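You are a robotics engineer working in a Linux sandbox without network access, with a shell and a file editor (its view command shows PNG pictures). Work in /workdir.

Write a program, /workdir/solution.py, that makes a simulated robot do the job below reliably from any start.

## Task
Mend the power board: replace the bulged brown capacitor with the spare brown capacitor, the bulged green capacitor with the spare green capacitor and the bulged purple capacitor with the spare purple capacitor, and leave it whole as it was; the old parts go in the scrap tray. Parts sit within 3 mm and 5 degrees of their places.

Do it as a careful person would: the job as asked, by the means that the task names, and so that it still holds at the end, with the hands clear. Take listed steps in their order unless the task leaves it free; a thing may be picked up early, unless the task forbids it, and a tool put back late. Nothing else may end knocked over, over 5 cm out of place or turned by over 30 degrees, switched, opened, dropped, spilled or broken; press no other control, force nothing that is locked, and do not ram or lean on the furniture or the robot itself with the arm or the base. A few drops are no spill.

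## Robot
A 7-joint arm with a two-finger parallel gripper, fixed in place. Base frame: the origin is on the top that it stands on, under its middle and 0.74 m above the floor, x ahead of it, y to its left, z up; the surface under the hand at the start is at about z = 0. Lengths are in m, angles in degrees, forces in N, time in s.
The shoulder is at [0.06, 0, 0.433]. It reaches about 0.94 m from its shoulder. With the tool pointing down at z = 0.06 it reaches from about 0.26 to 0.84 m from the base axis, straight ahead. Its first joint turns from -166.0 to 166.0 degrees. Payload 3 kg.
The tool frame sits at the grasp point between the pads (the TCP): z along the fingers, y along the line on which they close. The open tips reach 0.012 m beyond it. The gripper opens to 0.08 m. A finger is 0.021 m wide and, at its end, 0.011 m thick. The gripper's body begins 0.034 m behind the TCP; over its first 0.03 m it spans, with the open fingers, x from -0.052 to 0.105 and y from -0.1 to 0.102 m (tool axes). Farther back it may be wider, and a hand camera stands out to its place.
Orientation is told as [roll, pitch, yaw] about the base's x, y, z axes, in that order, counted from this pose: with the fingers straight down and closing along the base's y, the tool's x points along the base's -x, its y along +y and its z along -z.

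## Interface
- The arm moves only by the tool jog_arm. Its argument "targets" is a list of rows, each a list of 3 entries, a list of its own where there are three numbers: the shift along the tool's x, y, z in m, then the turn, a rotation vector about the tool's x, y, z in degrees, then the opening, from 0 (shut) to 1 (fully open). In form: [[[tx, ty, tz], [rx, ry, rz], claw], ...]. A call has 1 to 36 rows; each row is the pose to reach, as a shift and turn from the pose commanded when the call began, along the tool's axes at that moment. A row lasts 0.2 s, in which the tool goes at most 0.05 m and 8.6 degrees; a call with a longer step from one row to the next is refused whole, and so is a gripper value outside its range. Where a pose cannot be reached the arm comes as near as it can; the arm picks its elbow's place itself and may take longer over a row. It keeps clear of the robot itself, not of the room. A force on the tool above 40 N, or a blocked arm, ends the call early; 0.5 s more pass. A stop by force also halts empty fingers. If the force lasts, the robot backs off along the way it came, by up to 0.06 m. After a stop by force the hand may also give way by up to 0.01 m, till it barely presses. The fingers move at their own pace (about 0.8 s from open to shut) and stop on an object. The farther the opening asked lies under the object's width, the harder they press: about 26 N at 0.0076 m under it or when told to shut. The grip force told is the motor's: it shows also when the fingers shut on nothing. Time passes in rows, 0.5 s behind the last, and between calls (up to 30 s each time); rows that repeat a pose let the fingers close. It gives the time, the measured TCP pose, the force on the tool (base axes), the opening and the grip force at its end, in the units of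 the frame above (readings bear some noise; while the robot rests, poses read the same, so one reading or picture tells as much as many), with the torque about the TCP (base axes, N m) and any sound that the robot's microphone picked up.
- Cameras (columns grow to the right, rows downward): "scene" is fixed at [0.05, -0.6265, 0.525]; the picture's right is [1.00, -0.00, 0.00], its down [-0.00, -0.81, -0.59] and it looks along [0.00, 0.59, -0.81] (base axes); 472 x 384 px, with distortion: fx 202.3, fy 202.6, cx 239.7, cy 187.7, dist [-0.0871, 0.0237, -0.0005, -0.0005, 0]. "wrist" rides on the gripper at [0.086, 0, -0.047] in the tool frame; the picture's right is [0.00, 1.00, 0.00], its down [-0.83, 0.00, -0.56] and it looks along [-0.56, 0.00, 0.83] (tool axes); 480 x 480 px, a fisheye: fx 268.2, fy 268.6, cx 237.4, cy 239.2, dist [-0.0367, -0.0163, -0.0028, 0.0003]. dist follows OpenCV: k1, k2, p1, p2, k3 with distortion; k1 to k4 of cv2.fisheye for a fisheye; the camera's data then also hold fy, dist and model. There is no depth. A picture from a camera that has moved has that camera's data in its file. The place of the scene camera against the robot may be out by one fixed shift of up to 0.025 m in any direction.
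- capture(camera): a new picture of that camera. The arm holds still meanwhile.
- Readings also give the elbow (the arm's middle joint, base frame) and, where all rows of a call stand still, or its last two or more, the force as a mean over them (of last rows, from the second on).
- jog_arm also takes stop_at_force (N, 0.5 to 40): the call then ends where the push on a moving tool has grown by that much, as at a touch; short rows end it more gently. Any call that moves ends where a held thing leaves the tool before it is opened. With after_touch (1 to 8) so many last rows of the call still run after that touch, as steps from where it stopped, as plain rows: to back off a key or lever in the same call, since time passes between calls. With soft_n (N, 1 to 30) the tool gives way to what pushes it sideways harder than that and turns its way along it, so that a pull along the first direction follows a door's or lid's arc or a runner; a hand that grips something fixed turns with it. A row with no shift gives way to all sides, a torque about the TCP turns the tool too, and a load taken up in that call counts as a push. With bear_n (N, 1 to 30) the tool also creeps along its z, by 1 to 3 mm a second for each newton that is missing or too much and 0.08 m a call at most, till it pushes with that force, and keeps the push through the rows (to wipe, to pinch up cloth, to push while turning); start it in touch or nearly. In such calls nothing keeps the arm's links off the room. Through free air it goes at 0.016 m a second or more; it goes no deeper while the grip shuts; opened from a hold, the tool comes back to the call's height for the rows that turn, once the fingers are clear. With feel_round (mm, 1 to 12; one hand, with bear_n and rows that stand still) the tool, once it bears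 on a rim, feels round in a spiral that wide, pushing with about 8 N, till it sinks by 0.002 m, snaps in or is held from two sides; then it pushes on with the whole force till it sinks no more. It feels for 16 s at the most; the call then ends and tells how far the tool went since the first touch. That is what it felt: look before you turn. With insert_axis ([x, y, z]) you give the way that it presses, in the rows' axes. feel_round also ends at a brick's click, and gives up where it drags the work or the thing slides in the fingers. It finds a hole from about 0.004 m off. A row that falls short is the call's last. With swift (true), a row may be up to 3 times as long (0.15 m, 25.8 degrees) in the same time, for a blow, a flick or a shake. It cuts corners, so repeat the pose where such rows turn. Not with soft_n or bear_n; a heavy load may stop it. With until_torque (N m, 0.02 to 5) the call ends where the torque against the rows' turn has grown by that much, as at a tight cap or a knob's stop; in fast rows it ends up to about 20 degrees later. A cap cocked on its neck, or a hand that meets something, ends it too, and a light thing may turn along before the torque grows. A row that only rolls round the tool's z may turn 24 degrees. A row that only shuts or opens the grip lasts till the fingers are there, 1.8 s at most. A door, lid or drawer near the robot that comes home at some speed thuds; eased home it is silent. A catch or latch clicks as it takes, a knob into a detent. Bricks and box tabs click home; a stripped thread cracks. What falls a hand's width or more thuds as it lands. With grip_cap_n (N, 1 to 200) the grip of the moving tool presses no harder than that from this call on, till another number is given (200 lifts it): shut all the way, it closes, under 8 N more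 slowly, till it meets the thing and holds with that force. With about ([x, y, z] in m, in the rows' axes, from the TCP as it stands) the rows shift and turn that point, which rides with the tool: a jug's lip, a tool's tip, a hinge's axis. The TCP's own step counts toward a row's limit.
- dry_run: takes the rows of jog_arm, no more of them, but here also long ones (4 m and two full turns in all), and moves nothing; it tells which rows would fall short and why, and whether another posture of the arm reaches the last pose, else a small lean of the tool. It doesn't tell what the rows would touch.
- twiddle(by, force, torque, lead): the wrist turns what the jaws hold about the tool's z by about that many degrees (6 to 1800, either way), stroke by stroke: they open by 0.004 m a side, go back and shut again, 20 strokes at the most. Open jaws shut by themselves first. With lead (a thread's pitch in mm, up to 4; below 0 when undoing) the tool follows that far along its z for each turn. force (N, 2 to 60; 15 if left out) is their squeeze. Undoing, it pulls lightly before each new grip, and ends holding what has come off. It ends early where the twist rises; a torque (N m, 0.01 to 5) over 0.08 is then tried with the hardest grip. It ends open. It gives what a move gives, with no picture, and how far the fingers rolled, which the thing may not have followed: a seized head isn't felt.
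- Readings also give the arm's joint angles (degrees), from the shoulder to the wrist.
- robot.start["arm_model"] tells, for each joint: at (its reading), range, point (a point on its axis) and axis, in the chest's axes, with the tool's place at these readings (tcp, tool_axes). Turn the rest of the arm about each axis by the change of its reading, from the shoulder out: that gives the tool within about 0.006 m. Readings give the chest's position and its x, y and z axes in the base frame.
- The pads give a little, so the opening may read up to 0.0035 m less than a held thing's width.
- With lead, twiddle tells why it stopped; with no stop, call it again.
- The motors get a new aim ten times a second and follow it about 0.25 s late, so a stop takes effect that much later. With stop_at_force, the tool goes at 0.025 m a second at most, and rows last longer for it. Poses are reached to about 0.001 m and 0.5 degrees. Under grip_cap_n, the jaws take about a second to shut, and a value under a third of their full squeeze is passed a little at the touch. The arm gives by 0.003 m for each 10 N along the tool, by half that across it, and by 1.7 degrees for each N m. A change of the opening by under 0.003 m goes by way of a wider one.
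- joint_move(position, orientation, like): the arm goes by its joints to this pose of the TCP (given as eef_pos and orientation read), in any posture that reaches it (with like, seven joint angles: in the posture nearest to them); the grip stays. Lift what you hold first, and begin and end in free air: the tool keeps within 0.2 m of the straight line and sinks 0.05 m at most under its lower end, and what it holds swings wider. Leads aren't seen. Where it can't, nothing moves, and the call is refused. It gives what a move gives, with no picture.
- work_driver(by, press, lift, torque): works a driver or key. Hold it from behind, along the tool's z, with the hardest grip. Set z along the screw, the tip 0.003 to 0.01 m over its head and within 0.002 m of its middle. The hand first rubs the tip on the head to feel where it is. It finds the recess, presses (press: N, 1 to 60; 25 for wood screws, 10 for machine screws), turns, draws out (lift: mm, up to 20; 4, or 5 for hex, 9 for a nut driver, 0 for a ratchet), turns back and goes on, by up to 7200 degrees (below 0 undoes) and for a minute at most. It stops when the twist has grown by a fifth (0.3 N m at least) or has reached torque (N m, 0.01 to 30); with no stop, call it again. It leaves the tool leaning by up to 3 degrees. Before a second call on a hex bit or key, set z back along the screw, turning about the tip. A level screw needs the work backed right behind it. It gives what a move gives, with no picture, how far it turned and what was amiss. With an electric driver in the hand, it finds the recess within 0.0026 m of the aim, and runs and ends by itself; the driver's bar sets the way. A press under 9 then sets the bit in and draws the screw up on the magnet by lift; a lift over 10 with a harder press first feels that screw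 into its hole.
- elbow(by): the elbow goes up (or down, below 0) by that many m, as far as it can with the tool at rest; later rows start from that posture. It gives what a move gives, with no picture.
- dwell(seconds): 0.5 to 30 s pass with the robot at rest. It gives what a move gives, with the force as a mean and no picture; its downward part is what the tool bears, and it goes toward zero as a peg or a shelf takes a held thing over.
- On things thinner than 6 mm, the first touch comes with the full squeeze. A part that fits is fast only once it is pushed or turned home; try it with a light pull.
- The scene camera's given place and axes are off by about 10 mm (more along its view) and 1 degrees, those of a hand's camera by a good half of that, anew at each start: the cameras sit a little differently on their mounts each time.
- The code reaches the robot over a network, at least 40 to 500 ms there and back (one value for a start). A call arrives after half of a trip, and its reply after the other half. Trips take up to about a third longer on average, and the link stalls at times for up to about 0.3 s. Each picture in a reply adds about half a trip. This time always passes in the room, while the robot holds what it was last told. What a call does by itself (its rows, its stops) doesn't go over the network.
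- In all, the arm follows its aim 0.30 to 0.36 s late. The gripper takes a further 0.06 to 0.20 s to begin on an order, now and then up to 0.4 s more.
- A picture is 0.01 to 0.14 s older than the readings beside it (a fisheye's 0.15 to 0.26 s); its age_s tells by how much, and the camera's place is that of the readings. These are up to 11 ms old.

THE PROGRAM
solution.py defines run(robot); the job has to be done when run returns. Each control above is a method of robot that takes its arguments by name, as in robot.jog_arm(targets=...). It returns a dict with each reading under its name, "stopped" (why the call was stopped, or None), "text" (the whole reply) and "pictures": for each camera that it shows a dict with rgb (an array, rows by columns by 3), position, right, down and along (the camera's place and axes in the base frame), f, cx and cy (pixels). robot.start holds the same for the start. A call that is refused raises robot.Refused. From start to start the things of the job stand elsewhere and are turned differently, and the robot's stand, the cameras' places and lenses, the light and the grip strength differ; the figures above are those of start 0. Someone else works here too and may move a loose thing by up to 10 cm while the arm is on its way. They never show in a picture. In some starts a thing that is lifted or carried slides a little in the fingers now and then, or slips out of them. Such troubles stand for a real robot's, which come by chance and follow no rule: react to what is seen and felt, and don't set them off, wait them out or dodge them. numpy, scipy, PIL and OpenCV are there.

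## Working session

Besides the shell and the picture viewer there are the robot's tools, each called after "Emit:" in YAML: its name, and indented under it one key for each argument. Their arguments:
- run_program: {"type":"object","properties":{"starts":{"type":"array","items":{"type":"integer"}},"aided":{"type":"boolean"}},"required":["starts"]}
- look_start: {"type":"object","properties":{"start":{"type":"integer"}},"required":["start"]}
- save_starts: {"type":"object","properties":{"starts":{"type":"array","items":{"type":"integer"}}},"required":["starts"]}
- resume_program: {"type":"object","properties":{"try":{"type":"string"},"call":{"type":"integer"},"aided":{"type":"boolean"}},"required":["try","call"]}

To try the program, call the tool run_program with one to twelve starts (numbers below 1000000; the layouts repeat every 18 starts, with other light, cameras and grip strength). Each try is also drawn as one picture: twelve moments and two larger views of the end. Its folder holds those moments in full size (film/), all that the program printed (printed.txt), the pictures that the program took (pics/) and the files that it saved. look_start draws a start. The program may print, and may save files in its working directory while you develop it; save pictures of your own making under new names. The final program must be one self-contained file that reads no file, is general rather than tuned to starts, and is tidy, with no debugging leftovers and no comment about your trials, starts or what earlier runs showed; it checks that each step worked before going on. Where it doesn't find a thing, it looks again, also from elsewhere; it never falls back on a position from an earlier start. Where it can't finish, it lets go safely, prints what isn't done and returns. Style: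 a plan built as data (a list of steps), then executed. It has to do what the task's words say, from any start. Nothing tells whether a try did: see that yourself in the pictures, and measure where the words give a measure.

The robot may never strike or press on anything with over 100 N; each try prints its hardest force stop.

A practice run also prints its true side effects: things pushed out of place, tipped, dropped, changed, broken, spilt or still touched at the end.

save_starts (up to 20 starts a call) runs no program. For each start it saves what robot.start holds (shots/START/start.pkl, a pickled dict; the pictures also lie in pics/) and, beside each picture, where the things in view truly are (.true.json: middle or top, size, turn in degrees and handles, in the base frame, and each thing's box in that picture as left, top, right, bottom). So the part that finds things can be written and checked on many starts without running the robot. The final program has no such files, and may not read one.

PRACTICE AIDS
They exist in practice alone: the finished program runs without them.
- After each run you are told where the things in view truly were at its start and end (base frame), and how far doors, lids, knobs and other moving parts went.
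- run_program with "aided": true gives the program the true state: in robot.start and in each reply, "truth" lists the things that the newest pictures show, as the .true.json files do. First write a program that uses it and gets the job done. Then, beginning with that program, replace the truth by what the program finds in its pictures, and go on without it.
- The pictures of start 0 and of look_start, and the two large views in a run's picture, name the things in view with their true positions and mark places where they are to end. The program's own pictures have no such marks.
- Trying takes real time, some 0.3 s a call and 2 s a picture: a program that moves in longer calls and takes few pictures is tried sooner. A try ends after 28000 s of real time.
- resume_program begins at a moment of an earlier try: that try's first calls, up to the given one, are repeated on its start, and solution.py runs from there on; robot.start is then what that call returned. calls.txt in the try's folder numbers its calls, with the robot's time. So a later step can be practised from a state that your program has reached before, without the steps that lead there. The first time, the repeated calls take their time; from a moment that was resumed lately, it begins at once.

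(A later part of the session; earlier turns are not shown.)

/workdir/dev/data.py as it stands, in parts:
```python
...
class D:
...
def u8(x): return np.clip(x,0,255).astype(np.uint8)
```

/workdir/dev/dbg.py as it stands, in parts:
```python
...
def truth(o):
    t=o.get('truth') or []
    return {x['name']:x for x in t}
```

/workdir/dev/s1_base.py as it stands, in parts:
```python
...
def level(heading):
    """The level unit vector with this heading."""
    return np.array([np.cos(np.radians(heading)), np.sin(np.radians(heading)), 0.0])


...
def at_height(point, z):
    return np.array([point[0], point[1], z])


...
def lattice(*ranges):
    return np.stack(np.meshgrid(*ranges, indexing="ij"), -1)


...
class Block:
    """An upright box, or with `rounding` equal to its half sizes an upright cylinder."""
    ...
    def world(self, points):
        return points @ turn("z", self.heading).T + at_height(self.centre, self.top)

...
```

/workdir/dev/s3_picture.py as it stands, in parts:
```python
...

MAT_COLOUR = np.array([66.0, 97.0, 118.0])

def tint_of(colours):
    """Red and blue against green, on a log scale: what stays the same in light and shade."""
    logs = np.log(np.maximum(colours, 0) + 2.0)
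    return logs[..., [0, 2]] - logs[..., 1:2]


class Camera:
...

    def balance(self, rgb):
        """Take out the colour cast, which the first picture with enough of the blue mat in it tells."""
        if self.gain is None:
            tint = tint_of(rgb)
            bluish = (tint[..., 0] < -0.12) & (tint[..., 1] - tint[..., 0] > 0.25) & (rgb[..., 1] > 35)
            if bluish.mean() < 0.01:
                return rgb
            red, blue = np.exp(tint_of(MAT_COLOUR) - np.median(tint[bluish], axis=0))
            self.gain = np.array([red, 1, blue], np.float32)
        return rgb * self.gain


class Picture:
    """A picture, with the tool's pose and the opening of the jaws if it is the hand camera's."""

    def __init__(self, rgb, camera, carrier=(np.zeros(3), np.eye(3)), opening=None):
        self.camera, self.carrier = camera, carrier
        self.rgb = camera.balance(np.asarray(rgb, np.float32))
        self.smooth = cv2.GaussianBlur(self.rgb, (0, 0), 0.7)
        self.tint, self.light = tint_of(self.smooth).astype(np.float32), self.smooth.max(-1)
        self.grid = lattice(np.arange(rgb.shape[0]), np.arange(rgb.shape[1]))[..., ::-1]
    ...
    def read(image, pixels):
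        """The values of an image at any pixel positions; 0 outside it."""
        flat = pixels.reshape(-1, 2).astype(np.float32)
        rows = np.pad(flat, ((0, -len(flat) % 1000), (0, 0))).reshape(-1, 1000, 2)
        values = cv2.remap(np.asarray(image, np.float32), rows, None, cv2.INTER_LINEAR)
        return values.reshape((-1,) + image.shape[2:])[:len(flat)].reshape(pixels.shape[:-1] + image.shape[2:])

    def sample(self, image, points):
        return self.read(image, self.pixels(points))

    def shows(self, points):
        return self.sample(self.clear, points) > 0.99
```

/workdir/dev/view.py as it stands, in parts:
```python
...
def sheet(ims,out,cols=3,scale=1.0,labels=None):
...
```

View /workdir/v/a.png

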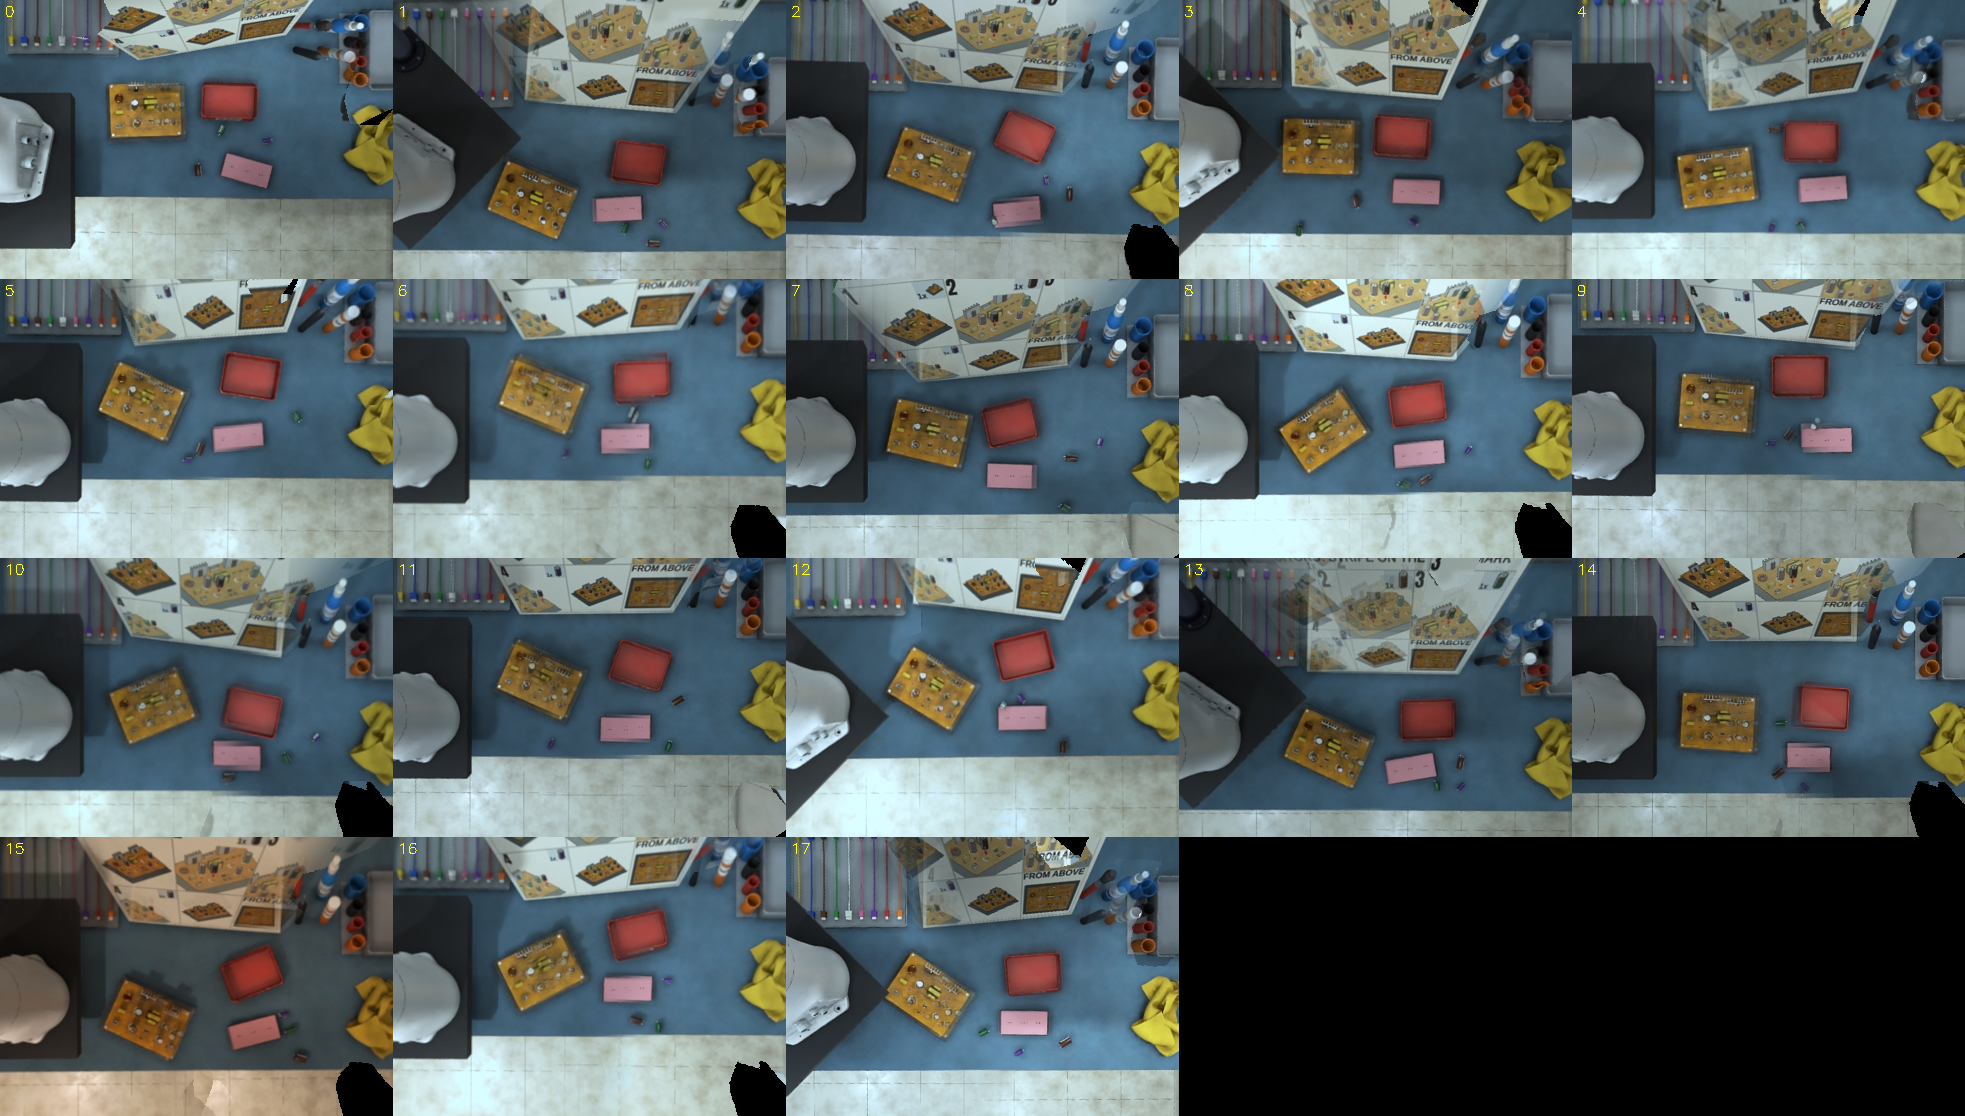

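View /workdir/v/b.png

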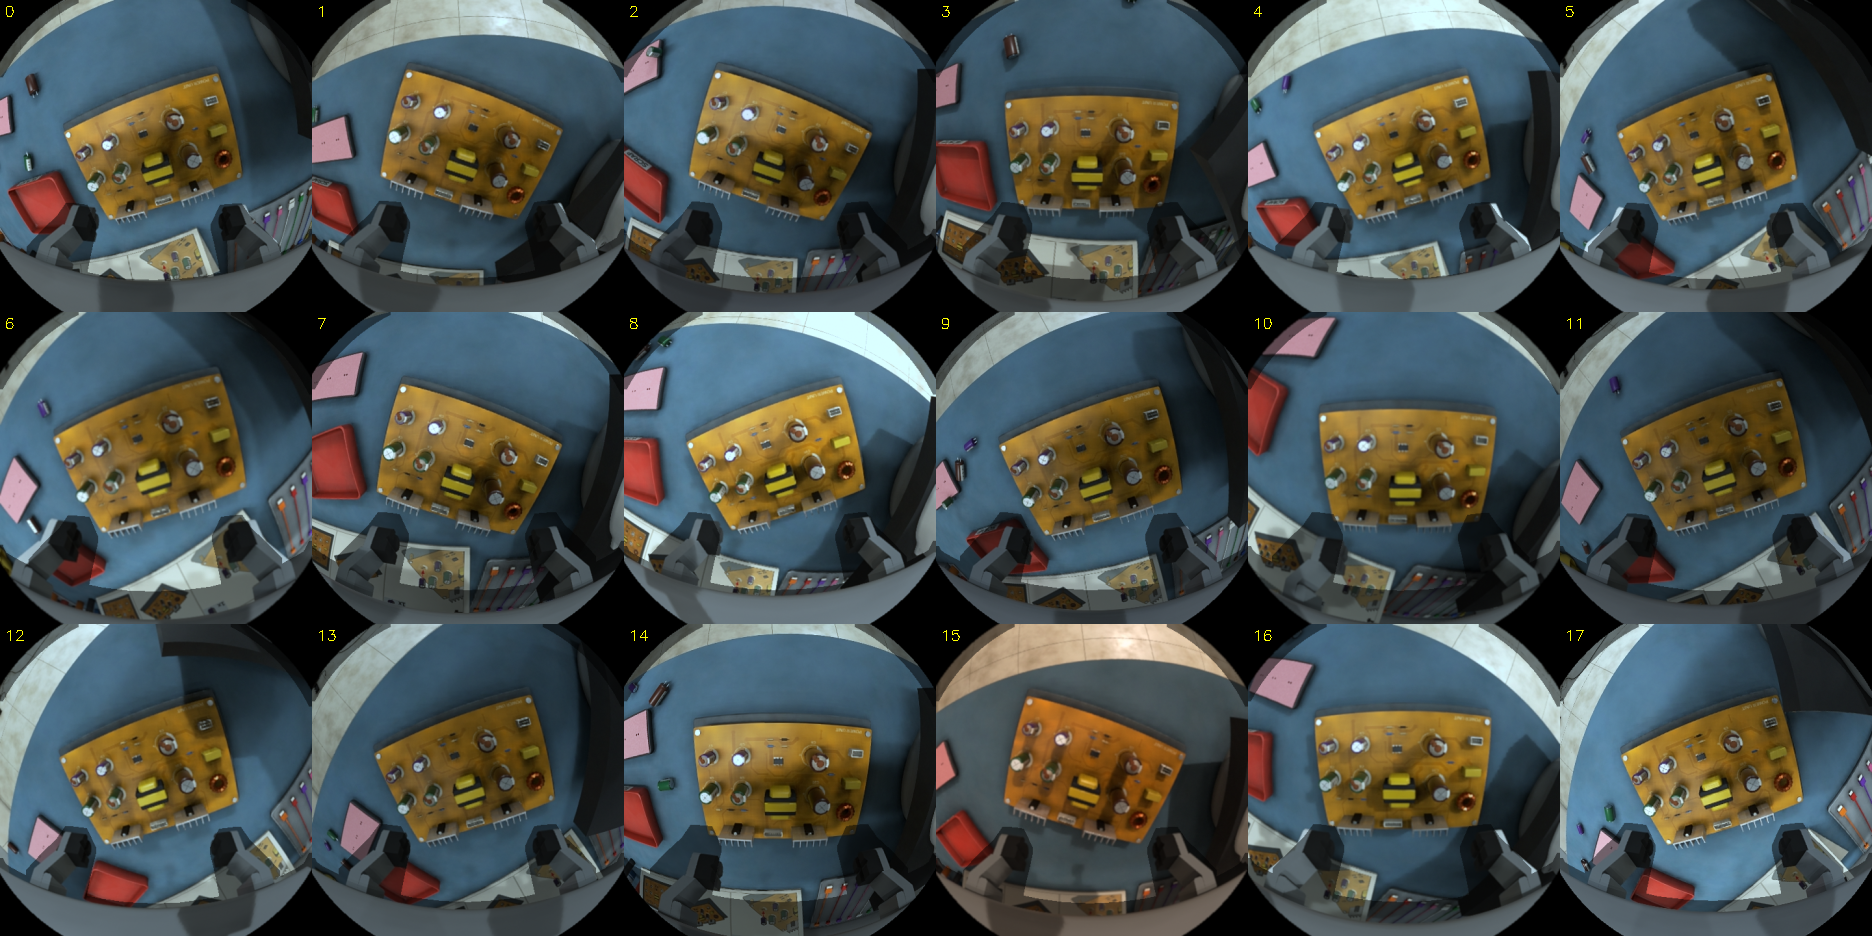

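```bash
cd /workdir/dev; python3 - <<'E'
s=open('s3_picture.py').read()
a=s.index('    def balance'); b=s.index('class Picture')
s=s[:a]+'''    def balance(self, rgb):
        """Take out the colour cast, as told by the mat (the bluest large thing) in the camera's first picture."""
        if self.gain is None:
            smooth = cv2.blur(rgb, (5, 5))
            tint = tint_of(smooth[smooth[..., 1] > 30])
            blueness = tint[:, 1] - tint[:, 0]
            mat = tint[blueness > np.percentile(blueness, 97) - 0.15]
            red, blue = np.exp(tint_of(MAT_COLOUR) - np.median(mat, axis=0))
            self.gain = np.array([red, 1, blue], np.float32)
        return rgb * self.gain


'''+s[b:]
s=s.replace('[66.0, 97.0, 118.0]','[70.0, 97.0, 113.0]')
open('s3_picture.py','w').write(s)
E
cat > t.py <<'E'
from data import *
C={}; ims=[]
for n in range(18):
    d=D(n); T=d.T
    def add(k,p,X): 
        ok=p.shows(X); C.setdefault(k,[]).append(np.column_stack([p.sample(p.tint,X),p.sample(p.light,X),np.full(len(X),n)])[ok])
    def rect(t,hx,hy,z): return Block(np.array(t['centre']),t['yaw'],(hx,hy),z).world(lattice(np.linspace(-hx,hx,15),np.linspace(-hy,hy,11),[0]).reshape(-1,3))
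    for p in d.P['board']:
        b=T['dead power board']; X=Block(np.array(b['centre']),b['yaw'],(0,0),0.03).world(np.array([(x,y,0) for x in np.linspace(-.08,.03,20) for y in (-0.058,)]+[(-.06,y,0) for y in np.linspace(-.05,.01,10)])); add('pcb',p,X)
    for p in d.P['foam']+d.P['survey'][:1]: add('foam',p,rect(T['spares tray'],.05,.02,.013))
    for p in d.P['tray']+d.P['survey'][:1]: add('tray',p,rect(T['scrap tray'],.06,.04,.02))
    for c,r in (('brown',.009),('green',.008),('purple',.0065)):
        for p in d.P[c]:
            t=p.truth.get(f'spare {c} capacitor')
            if t and t['tilt']>80 and n!=6:
                u=level(t['yaw']-90); v=level(t['yaw']); X=np.array([np.array(t['centre'])+u*a+v*b for a in np.linspace(-.007,.001,6) for b in np.linspace(-.002,.002,4)]); add(c,p,X)
                X=np.array([at_height(t['centre'],0)+level(a)*q for a in range(0,360,10) for q in (0.022,.03)]); add('mat',p,X)
    if n in (0,4,1,3):
        G=lattice(np.arange(0.3,-0.3,-0.00125),np.arange(-0.25,0.35,0.00125),[0.1])[:,:,0][...,[1,0,2]]; p=d.P['survey'][1]; im=u8(p.sample(p.rgb,G)*1.5)
        for x in (-0.1,0,0.1,0.15,0.2): cv2.line(im,(int((x+.25)*800),0),(int((x+.25)*800),480),(255,255,0))
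        for y in (-0.2,-0.1,0,0.1,0.2): cv2.line(im,(0,int((.3-y)*800)),(480,int((.3-y)*800)),(255,255,0))
        ims.append(im)
    print(n,d.cam.gain,d.scam.gain,end=' | ')
print()
import matplotlib
for k,v in C.items():
    v=np.vstack(v); print(k,'r',np.percentile(v[:,0],[2,10,25,50,75,90,98]).round(2),'b',np.percentile(v[:,1],[2,10,25,50,75,90,98]).round(2),'L',np.percentile(v[:,2],[2,50,98]).round())
    m=np.array([np.median(v[v[:,3]==n,:2],0) for n in range(18) if (v[:,3]==n).any()]); print('    per-start',m.min(0).round(2),m.max(0).round(2))
sheet(ims,'../v/a.png',cols=4)
E
sed -i '/import matplotlib/d' t.py; python3 t.py
```

```text
0 [0.902 1.    1.1  ] [0.908 1.    1.099] | 1 [0.88  1.    1.142] [0.922 1.    1.078] | 2 [0.939 1.    1.051] [0.926 1.    1.073] | 3 [0.86  1.    1.108] [0.89  1.    1.104] | 4 [0.918 1.    1.013] [0.924 1.    1.004] | 5 [0.97  1.    1.044] [0.915 1.    1.074] | 6 [0.904 1.    1.037] [0.924 1.    1.018] | 7 [0.928 1.    1.042] [0.937 1.    1.043] | 8 [0.905 1.    1.084] [0.87  1.    1.114] | 9 [0.943 1.    1.082] [0.897 1.    1.107] | 10 [0.899 1.    0.983] [1.    1.    0.945] | 11 [0.915 1.    1.026] [0.928 1.    1.037] | 12 [0.912 1.    1.07 ] [0.87  1.    1.107] | 13 [0.938 1.    1.033] [0.933 1.    1.041] | 14 [0.887 1.    1.104] [0.867 1.    1.087] | 15 [0.842 1.    1.121] [0.881 1.    1.119] | 16 [0.902 1.    1.066] [0.935 1.    1.021] | 17 [0.939 1.    1.007] [0.97  1.    1.041] | 
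pcb r [0.07 0.27 0.32 0.35 0.37 0.4  0.44] b [-1.6  -1.32 -1.2  -1.06 -0.83 -0.55 -0.11] L [ 46. 125. 200.]
    per-start [ 0.31 -1.18] [ 0.37 -0.91]
foam r [0.24 0.31 0.33 0.35 0.36 0.37 0.38] b [0.05 0.05 0.06 0.06 0.06 0.06 0.07] L [103. 167. 230.]
    per-start [0.29 0.05] [0.37 0.06]
tray r [0.61 0.68 0.74 0.81 0.88 0.94 1.08] b [-0.22 -0.15 -0.12 -0.1  -0.09 -0.08 -0.06] L [ 59. 128. 193.]
    per-start [ 0.72 -0.13] [ 0.9  -0.09]
brown r [-0.28  0.11  0.21  0.34  0.43  0.47  0.51] b [-0.23 -0.19 -0.16 -0.11 -0.06 -0.03  0.14] L [ 28.  55. 125.]
    per-start [ 0.15 -0.17] [ 0.44 -0.  ]
mat r [-0.35 -0.34 -0.33 -0.31 -0.3  -0.27  0.32] b [-0.13  0.12  0.14  0.15  0.16  0.17  0.18] L [ 38.  86. 163.]
    per-start [-0.32  0.14] [-0.29  0.16]
green r [-0.91 -0.82 -0.71 -0.59 -0.43 -0.31 -0.23] b [-0.45 -0.42 -0.38 -0.32 -0.23 -0.03  0.14] L [ 37.  66. 123.]
    per-start [-0.78 -0.41] [-0.29  0.09]
purple r [-0.32 -0.29  0.13  0.27  0.36  0.42  0.46] b [0.1  0.16 0.45 0.68 0.82 0.9  0.97] L [ 39.  84. 159.]
    per-start [-0.31  0.15] [0.4 0.9]
```

View /workdir/v/a.png

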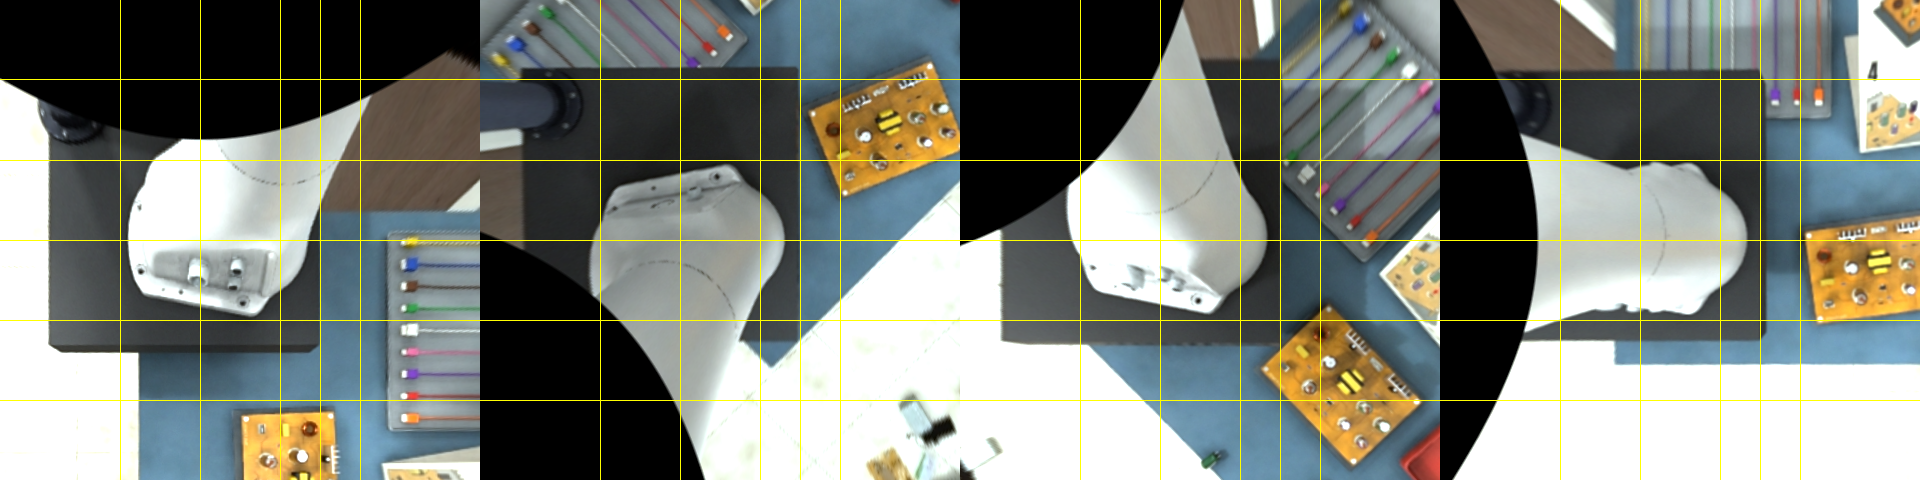

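```bash
cd /workdir; ls; ls dev; cat dev/s1_base.py dev/s2_motion.py
```

```text
dev
pics
runs
shots
solution.py
start0
v
cal0.py
data.py
dbg.py
e1.py
e10.py
e11.py
e12.py
e13.py
e2.py
e3.py
e4.py
e5.py
e6.py
e7.py
e8.py
e9.py
kin0.py
model.py
s1_base.py
s2_motion.py
s3_picture.py
t.py
tb.py
view.py
xlib.py
"""Mend the power board: swap its three bulged capacitors for the spares.

Lengths are in metres, angles in degrees, forces in newtons.  A pose is a pair
(position, axes) in the base frame, with the axes as the columns of a matrix.
"""
from dataclasses import dataclass, field, replace

import cv2
import numpy as np
from scipy import ndimage
from scipy.optimize import least_squares, minimize
from scipy.spatial.transform import Rotation


class Setback(Exception):
    """A step did not work out."""


# --------------------------------------------------------------------------- geometry

UP = np.array([0.0, 0.0, 1.0])
TOOL_DOWN = np.diag([-1.0, 1.0, -1.0])


def turn(axis, angle):
    return Rotation.from_euler(axis, angle, degrees=True).as_matrix()


def turn_vector(matrix):
    return Rotation.from_matrix(matrix).as_rotvec(degrees=True)


def turn_by(vector):
    return Rotation.from_rotvec(vector, degrees=True).as_matrix()


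def level(heading):
    """The level unit vector with this heading."""
    return np.array([np.cos(np.radians(heading)), np.sin(np.radians(heading)), 0.0])


def heading_of(vector):
    return float(np.degrees(np.arctan2(vector[1], vector[0])))


def wrap(angle, period=360.0):
    return (angle + period / 2) % period - period / 2


def at_height(point, z):
    return np.array([point[0], point[1], z])


def hand_axes(heading, tilt=0.0):
    """Tool axes with the camera towards `heading` and the fingers tilted from straight down towards it."""
    return turn("z", heading + 180) @ turn("y", tilt) @ TOOL_DOWN


def axes_from_angles(angles):
    return turn("xyz", angles) @ TOOL_DOWN


def angles_from_axes(axes):
    m = axes @ TOOL_DOWN
    yaw = np.arctan2(m[1, 0], m[0, 0])
    rest = turn("z", -np.degrees(yaw)) @ m
    return np.degrees([np.arctan2(-rest[1, 2], rest[1, 1]), np.arctan2(-rest[2, 0], rest[0, 0]), yaw])


def between(start, end, step, turn_step=7.0):
    """Poses on the straight way from one pose (left out) to another."""
    shift, twist = end[0] - start[0], turn_vector(start[1].T @ end[1])
    count = max(1, int(np.ceil(max(np.linalg.norm(shift) / step, np.linalg.norm(twist) / turn_step))))
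    return [(start[0] + shift * k / count, start[1] @ turn_by(twist * k / count)) for k in range(1, count + 1)]


def lattice(*ranges):
    return np.stack(np.meshgrid(*ranges, indexing="ij"), -1)


@dataclass
class Block:
    """An upright box, or with `rounding` equal to its half sizes an upright cylinder."""
    centre: np.ndarray
    heading: float
    half: tuple
    top: float
    bottom: float = -1.0
    rounding: float = 0.0

    def local(self, points):
        return (points[..., :2] - self.centre[:2]) @ turn("z", self.heading)[:2, :2]

    def world(self, points):
        return points @ turn("z", self.heading).T + at_height(self.centre, self.top)

    def distance_in_plan(self, points):
        out = np.abs(self.local(points)) - self.half + self.rounding
        return np.linalg.norm(np.maximum(out, 0), axis=-1) + np.minimum(out.max(-1), 0) - self.rounding

    def distance(self, points):
        plan = self.distance_in_plan(points)
        rise = np.maximum(points[..., 2] - self.top, self.bottom - points[..., 2])
        return np.hypot(np.maximum(plan, 0), np.maximum(rise, 0)) + np.minimum(np.maximum(plan, rise), 0)


# --------------------------------------------------------------------------- the arm

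FULL_OPENING = 0.08
FINGER_TIP = 0.012
FINGER_HALF_WIDTH = 0.0105
ROBOT_STAND = [
    Block(np.array([0.0, 0.05]), 0.0, (0.152, 0.177), 0.101),
    Block(np.array([0.02, 0.0]), 0.0, (0.115, 0.095), 0.24, rounding=0.07),
    Block(np.array([0.06, 0.0]), 0.0, (0.075, 0.075), 0.5, rounding=0.075),
]


def spheres(xs, ys, zs, radius):
    centres = lattice(xs, ys, zs).reshape(-1, 3)
    return np.column_stack([centres, np.full(len(centres), radius)])


HAND = np.vstack([
    spheres([-0.012, 0.012], np.linspace(-0.092, 0.092, 15), [-0.044], 0.012),
    spheres([0.0], np.linspace(-0.074, 0.074, 7), [-0.072], 0.034),
    spheres([-0.037], [-0.015, 0.015], [-0.077, -0.1], 0.02),
    spheres([0.094], [0.0], [-0.057], 0.023),
    spheres([0.07], [0.0], [-0.082], 0.016),
    spheres([0.045], [0.0], [-0.1], 0.02),
    spheres([0.0], [0.0], [-0.125], 0.06),
    spheres([0.0], [0.0], [-0.18, -0.24], 0.07),
])


def fingers(opening):
    """Points on the two fingers, in the tool frame."""
    across = np.linspace(-FINGER_HALF_WIDTH, FINGER_HALF_WIDTH, 5)
    return np.vstack([spheres(across, side * (opening / 2 + np.array([0.0, 0.5, 1.0]) * thickness), [z], 0.0)
                      for z, thickness in ((FINGER_TIP, 0.011), (0.002, 0.0135), (-0.01, 0.02), (-0.024, 0.027))
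                      for side in (-1, 1)])


class Kinematics:
    """The arm's geometry; every method works on many postures at once."""

    def __init__(self, start):
        model, chest, origin = start["arm_model"], np.array(start["chest axes"]).T, np.array(start["chest position"])
        self.reference = np.array(model["at"])
        self.low, self.high = np.array(model["range"]).T
        self.points = np.array(model["point"]) @ chest.T + origin
        self.axes = np.array(model["axis"]) @ chest.T
        self.axes /= np.linalg.norm(self.axes, axis=1, keepdims=True)
        self.tcp = chest @ model["tcp"] + origin
        self.tool = Rotation.from_matrix(chest @ np.array(model["tool_axes"]).T).as_matrix()

    def forward(self, postures):
        """TCP, tool axes, joint points and joint axes."""
        rotation, shift = np.tile(np.eye(3), (len(postures), 1, 1)), np.zeros((len(postures), 3))
        points, axes = [], []
        for point, axis, angle in zip(self.points, self.axes, (postures - self.reference).T):
            points.append(rotation @ point + shift)
            axes.append(rotation @ axis)
            rotation = rotation @ turn_by(angle[:, None] * axis)
            shift = points[-1] - rotation @ point
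        return rotation @ self.tcp + shift, rotation @ self.tool, np.stack(points, 1), np.stack(axes, 1)

    def pose(self, posture):
        tcp, tool = self.forward(posture[None])[:2]
        return tcp[0], tool[0]

    def solve(self, postures, pose, rounds, centring=0.0):
        """Bring the postures to the pose by least joint motion; also tell which of them got there."""
        for done in range(rounds + 1):
            tcp, tool, points, axes = self.forward(postures)
            error = np.hstack([pose[0] - tcp, 0.2 * np.radians(turn_vector(pose[1] @ tool.transpose(0, 2, 1)))])
            if done == rounds:
                return postures, np.linalg.norm(error, axis=1) < 5e-4
            rates = np.concatenate([np.cross(axes, tcp[:, None] - points), 0.2 * axes], 2)
            inverse = rates @ np.linalg.inv(rates.transpose(0, 2, 1) @ rates + 2e-5 * np.eye(6))
            push = np.maximum(self.low + 20 - postures, 0) - np.maximum(postures - self.high + 20, 0)
            push = np.radians(push) * (centring if done < rounds - 4 else 0.0)
            error -= np.einsum("njk,nj->nk", rates, push)
            change = np.degrees(np.einsum("njk,nk->nj", inverse, error) + push)
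            change *= 25 / np.maximum(np.abs(change).max(1, keepdims=True), 25)
            postures = np.clip(postures + change, self.low, self.high)

    def postures_for(self, pose, present):
        """A spread of postures that reach the pose."""
        bearing = heading_of(pose[0] - self.points[0])
        seeds = [[bearing - swivel, 25, swivel, 130, forearm, 25, hand]
                 for swivel in (-30, 0, 30) for forearm in range(-150, 151, 50) for hand in (-160, -80, 0, 80)]
        postures, reached = self.solve(np.vstack([present, seeds]), pose, 24, centring=0.3)
        postures = postures[reached & (np.abs(postures[:, 2]) < 100)]
        return postures[np.unique(np.round(postures / 12), axis=0, return_index=True)[1]]

    def strain(self, postures):
        """How awkward each posture is: joints near their ends, the elbow low or to the side."""
        room = np.minimum(postures - self.low, self.high - postures)
        elbow = self.forward(postures)[2][:, 3]
        swivel = np.abs(postures[:, 2]) / 60 + np.maximum(0.55 - elbow[:, 2], 0) * 10
        return (np.maximum(1 - room / 20, 0) ** 2).sum(1) * 3 + swivel + np.where(room.min(1) < 2.5, np.inf, 0)

    def body(self, postures, carried):
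        """Sphere centres and radii of the hand, of the tool-frame spheres `carried`, and of wrist and forearm."""
        tcp, tool, points, _ = self.forward(postures)
        riding = np.vstack([HAND, carried])
        share = np.linspace(0, 1, 5)[:, None]
        forearm = points[:, None, 4] * (1 - share) + points[:, None, 3] * share
        centres = np.concatenate([tcp[:, None] + riding[:, :3] @ tool.transpose(0, 2, 1), forearm], 1)
        return centres, np.concatenate([riding[:, 3], [0.09, 0.09, 0.075, 0.075, 0.09]])


class Arm:
    """Moves the robot.  `bench.distance(points)` tells how far points are from what stands about."""

    def __init__(self, robot, bench):
        self.robot, self.bench = robot, bench
        self.kinematics = Kinematics(robot.start)
        self.random = np.random.default_rng(0)
        self.load = np.zeros((0, 4))
        self.read(robot.start)
        self.jaws = min(self.opening, FULL_OPENING)

    def read(self, reply):
        self.position, self.axes = np.array(reply["eef_pos"]), axes_from_angles(reply["orientation"])
        self.posture, self.opening = np.array(reply["joint angles"]), reply["opening"]
        self.force = np.array(reply.get("mean force", reply["contact_force"]))
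        self.stopped, self.heard = bool(reply["stopped"]), str(reply.get("heard") or "")

    @property
    def pose(self):
        return self.position, self.axes

    # ---- planning

    def gaps(self, postures, opening=None):
        """Least distance to anything for each posture: of hand and arm, and of the fingers with their load."""
        carried = np.vstack([fingers(self.opening if opening is None else opening), self.load])
        centres, radii = self.kinematics.body(postures, carried)
        gap = self.bench.distance(centres) - radii
        for block in ROBOT_STAND:
            gap[:, :-3] = np.minimum(gap[:, :-3], block.distance(centres[:, :-3]) - radii[:-3])
        front = np.zeros(len(radii), bool)
        front[len(HAND):len(HAND) + len(carried)] = True
        return gap[:, ~front].min(1), gap[:, front].min(1)

    def options(self, way, opening=None, margin=0.004):
        """Postures, with their costs and best first, from which the tool can be jogged along a list of poses."""
        starts = self.kinematics.postures_for(way[0], self.posture)
        if not len(starts):
            return []
        postures, worst = starts, self.kinematics.strain(starts)
        body, front = self.gaps(starts, opening)
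        worst[front < 0.006] = np.inf
        for start, end in zip(way, way[1:]):
            for pose in between(start, end, 0.015):
                postures, reached = self.kinematics.solve(postures, pose, 3)
                worst = np.maximum(worst, np.where(reached, self.kinematics.strain(postures), np.inf))
                body = np.minimum(body, self.gaps(postures, opening)[0])
        cost = worst + np.abs(starts - self.posture).max(1) / 150 + np.maximum(1 - body / 0.025, 0) * 2
        cost[body < margin] = np.inf
        return [(cost[k], starts[k]) for k in np.argsort(cost) if np.isfinite(cost[k])]

    def route_gap(self, route):
        """The least clearance along straight joint motions, with less asked close to the two ends."""
        postures = np.vstack([np.linspace(a, b, int(np.abs(b - a).max() / 3) + 2) for a, b in zip(route, route[1:])])
        gap = np.minimum(*self.gaps(postures))
        from_start, from_end = (np.abs(postures - end).max(1) for end in (route[0], route[-1]))
        wanted = np.minimum(0.02, np.minimum(0.7 * gap[0] + from_start * 3e-4, 0.7 * gap[-1] + from_end * 3e-4))
        return (gap - wanted + 1e-3).min()

    def raised(self, posture, rise):
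        position, axes = self.kinematics.pose(posture)
        outward = level(heading_of(position)) * rise * self.random.uniform(0, 0.6)
        return self.kinematics.solve(posture[None], (position + rise * UP + outward, axes), 8)[0][0]

    def route_to(self, goal, direct):
        routes = [[self.posture, goal]] if direct else []
        for rise in np.linspace(0.03, 0.3, 12):
            first, last = self.raised(self.posture, rise), self.raised(goal, rise)
            middle = self.raised((first + last) / 2 + self.random.normal(0, rise * 40, 7), rise / 2)
            routes += [[self.posture, self.raised((self.posture + goal) / 2, rise), goal],
                       [self.posture, first, last, goal], [self.posture, first, middle, last, goal]]
        return next((route for route in routes if self.route_gap(route) > 0), None)

    # ---- moving

    def travel(self, goal, pose):
        """Go through free air to the posture that holds the pose; tell whether the arm got there."""
        for attempt in range(3):
            route = self.route_to(goal, direct=attempt == 0)
            if route is None:
                return False
            stops = [stop for a, b in zip(route, route[1:])
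                     for stop in np.linspace(a, b, int(np.abs(b - a).max() / 70) + 2)[1:]]
            for stop in stops:
                position, axes = pose if stop is stops[-1] else self.kinematics.pose(stop)
                try:
                    self.read(self.robot.joint_move(position=position.tolist(), like=stop.tolist(),
                                                    orientation=angles_from_axes(axes).tolist()))
                except self.robot.Refused:
                    break
                if self.stopped:
                    raise Setback("the arm was stopped on its way")
                if stop is not stops[-1] and np.abs(self.posture - stop).max() > 10:
                    break
            else:
                return True
        return False

    def rows(self, poses):
        return [[(self.axes.T @ (position - self.position)).tolist(), turn_vector(self.axes.T @ axes).tolist(),
                 self.jaws / FULL_OPENING] for position, axes in poses]

    def can_follow(self, poses):
        answer = self.robot.dry_run(targets=self.rows(poses))
        return not answer.get("would fall short")

    def reach(self, ways, opening=None, margin=0.004):
        """Go to the start of the best of several (penalty, list of poses); return that one's index."""
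        ranked = sorted((cost + penalty, index, rank, posture) for index, (penalty, way) in enumerate(ways)
                        for rank, (cost, posture) in enumerate(self.options(way, opening, margin)[:3]))
        for _, index, _, posture in ranked[:8]:
            way = ways[index][1]
            if self.travel(posture, way[0]) and (len(way) == 1 or self.can_follow(way[1:])):
                return index
        raise Setback("the arm finds no clear way there")

    def jog(self, position, axes=None, step=0.03, **options):
        """Move the tool straight to a pose; tell whether it got there unhindered."""
        goal = (np.asarray(position, float), self.axes if axes is None else axes)
        while True:
            poses = between(self.pose, goal, step)
            self.read(self.robot.jog_arm(targets=self.rows(poses[:36]), **options))
            if self.stopped or len(poses) <= 36:
                return not self.stopped and np.linalg.norm(self.position - goal[0]) < 0.005

    def set_jaws(self, opening, **options):
        self.jaws = min(opening, FULL_OPENING)
        self.read(self.robot.jog_arm(targets=self.rows([self.pose]), **options))

    def rest(self):
        self.read(self.robot.dwell(seconds=0.5))
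```

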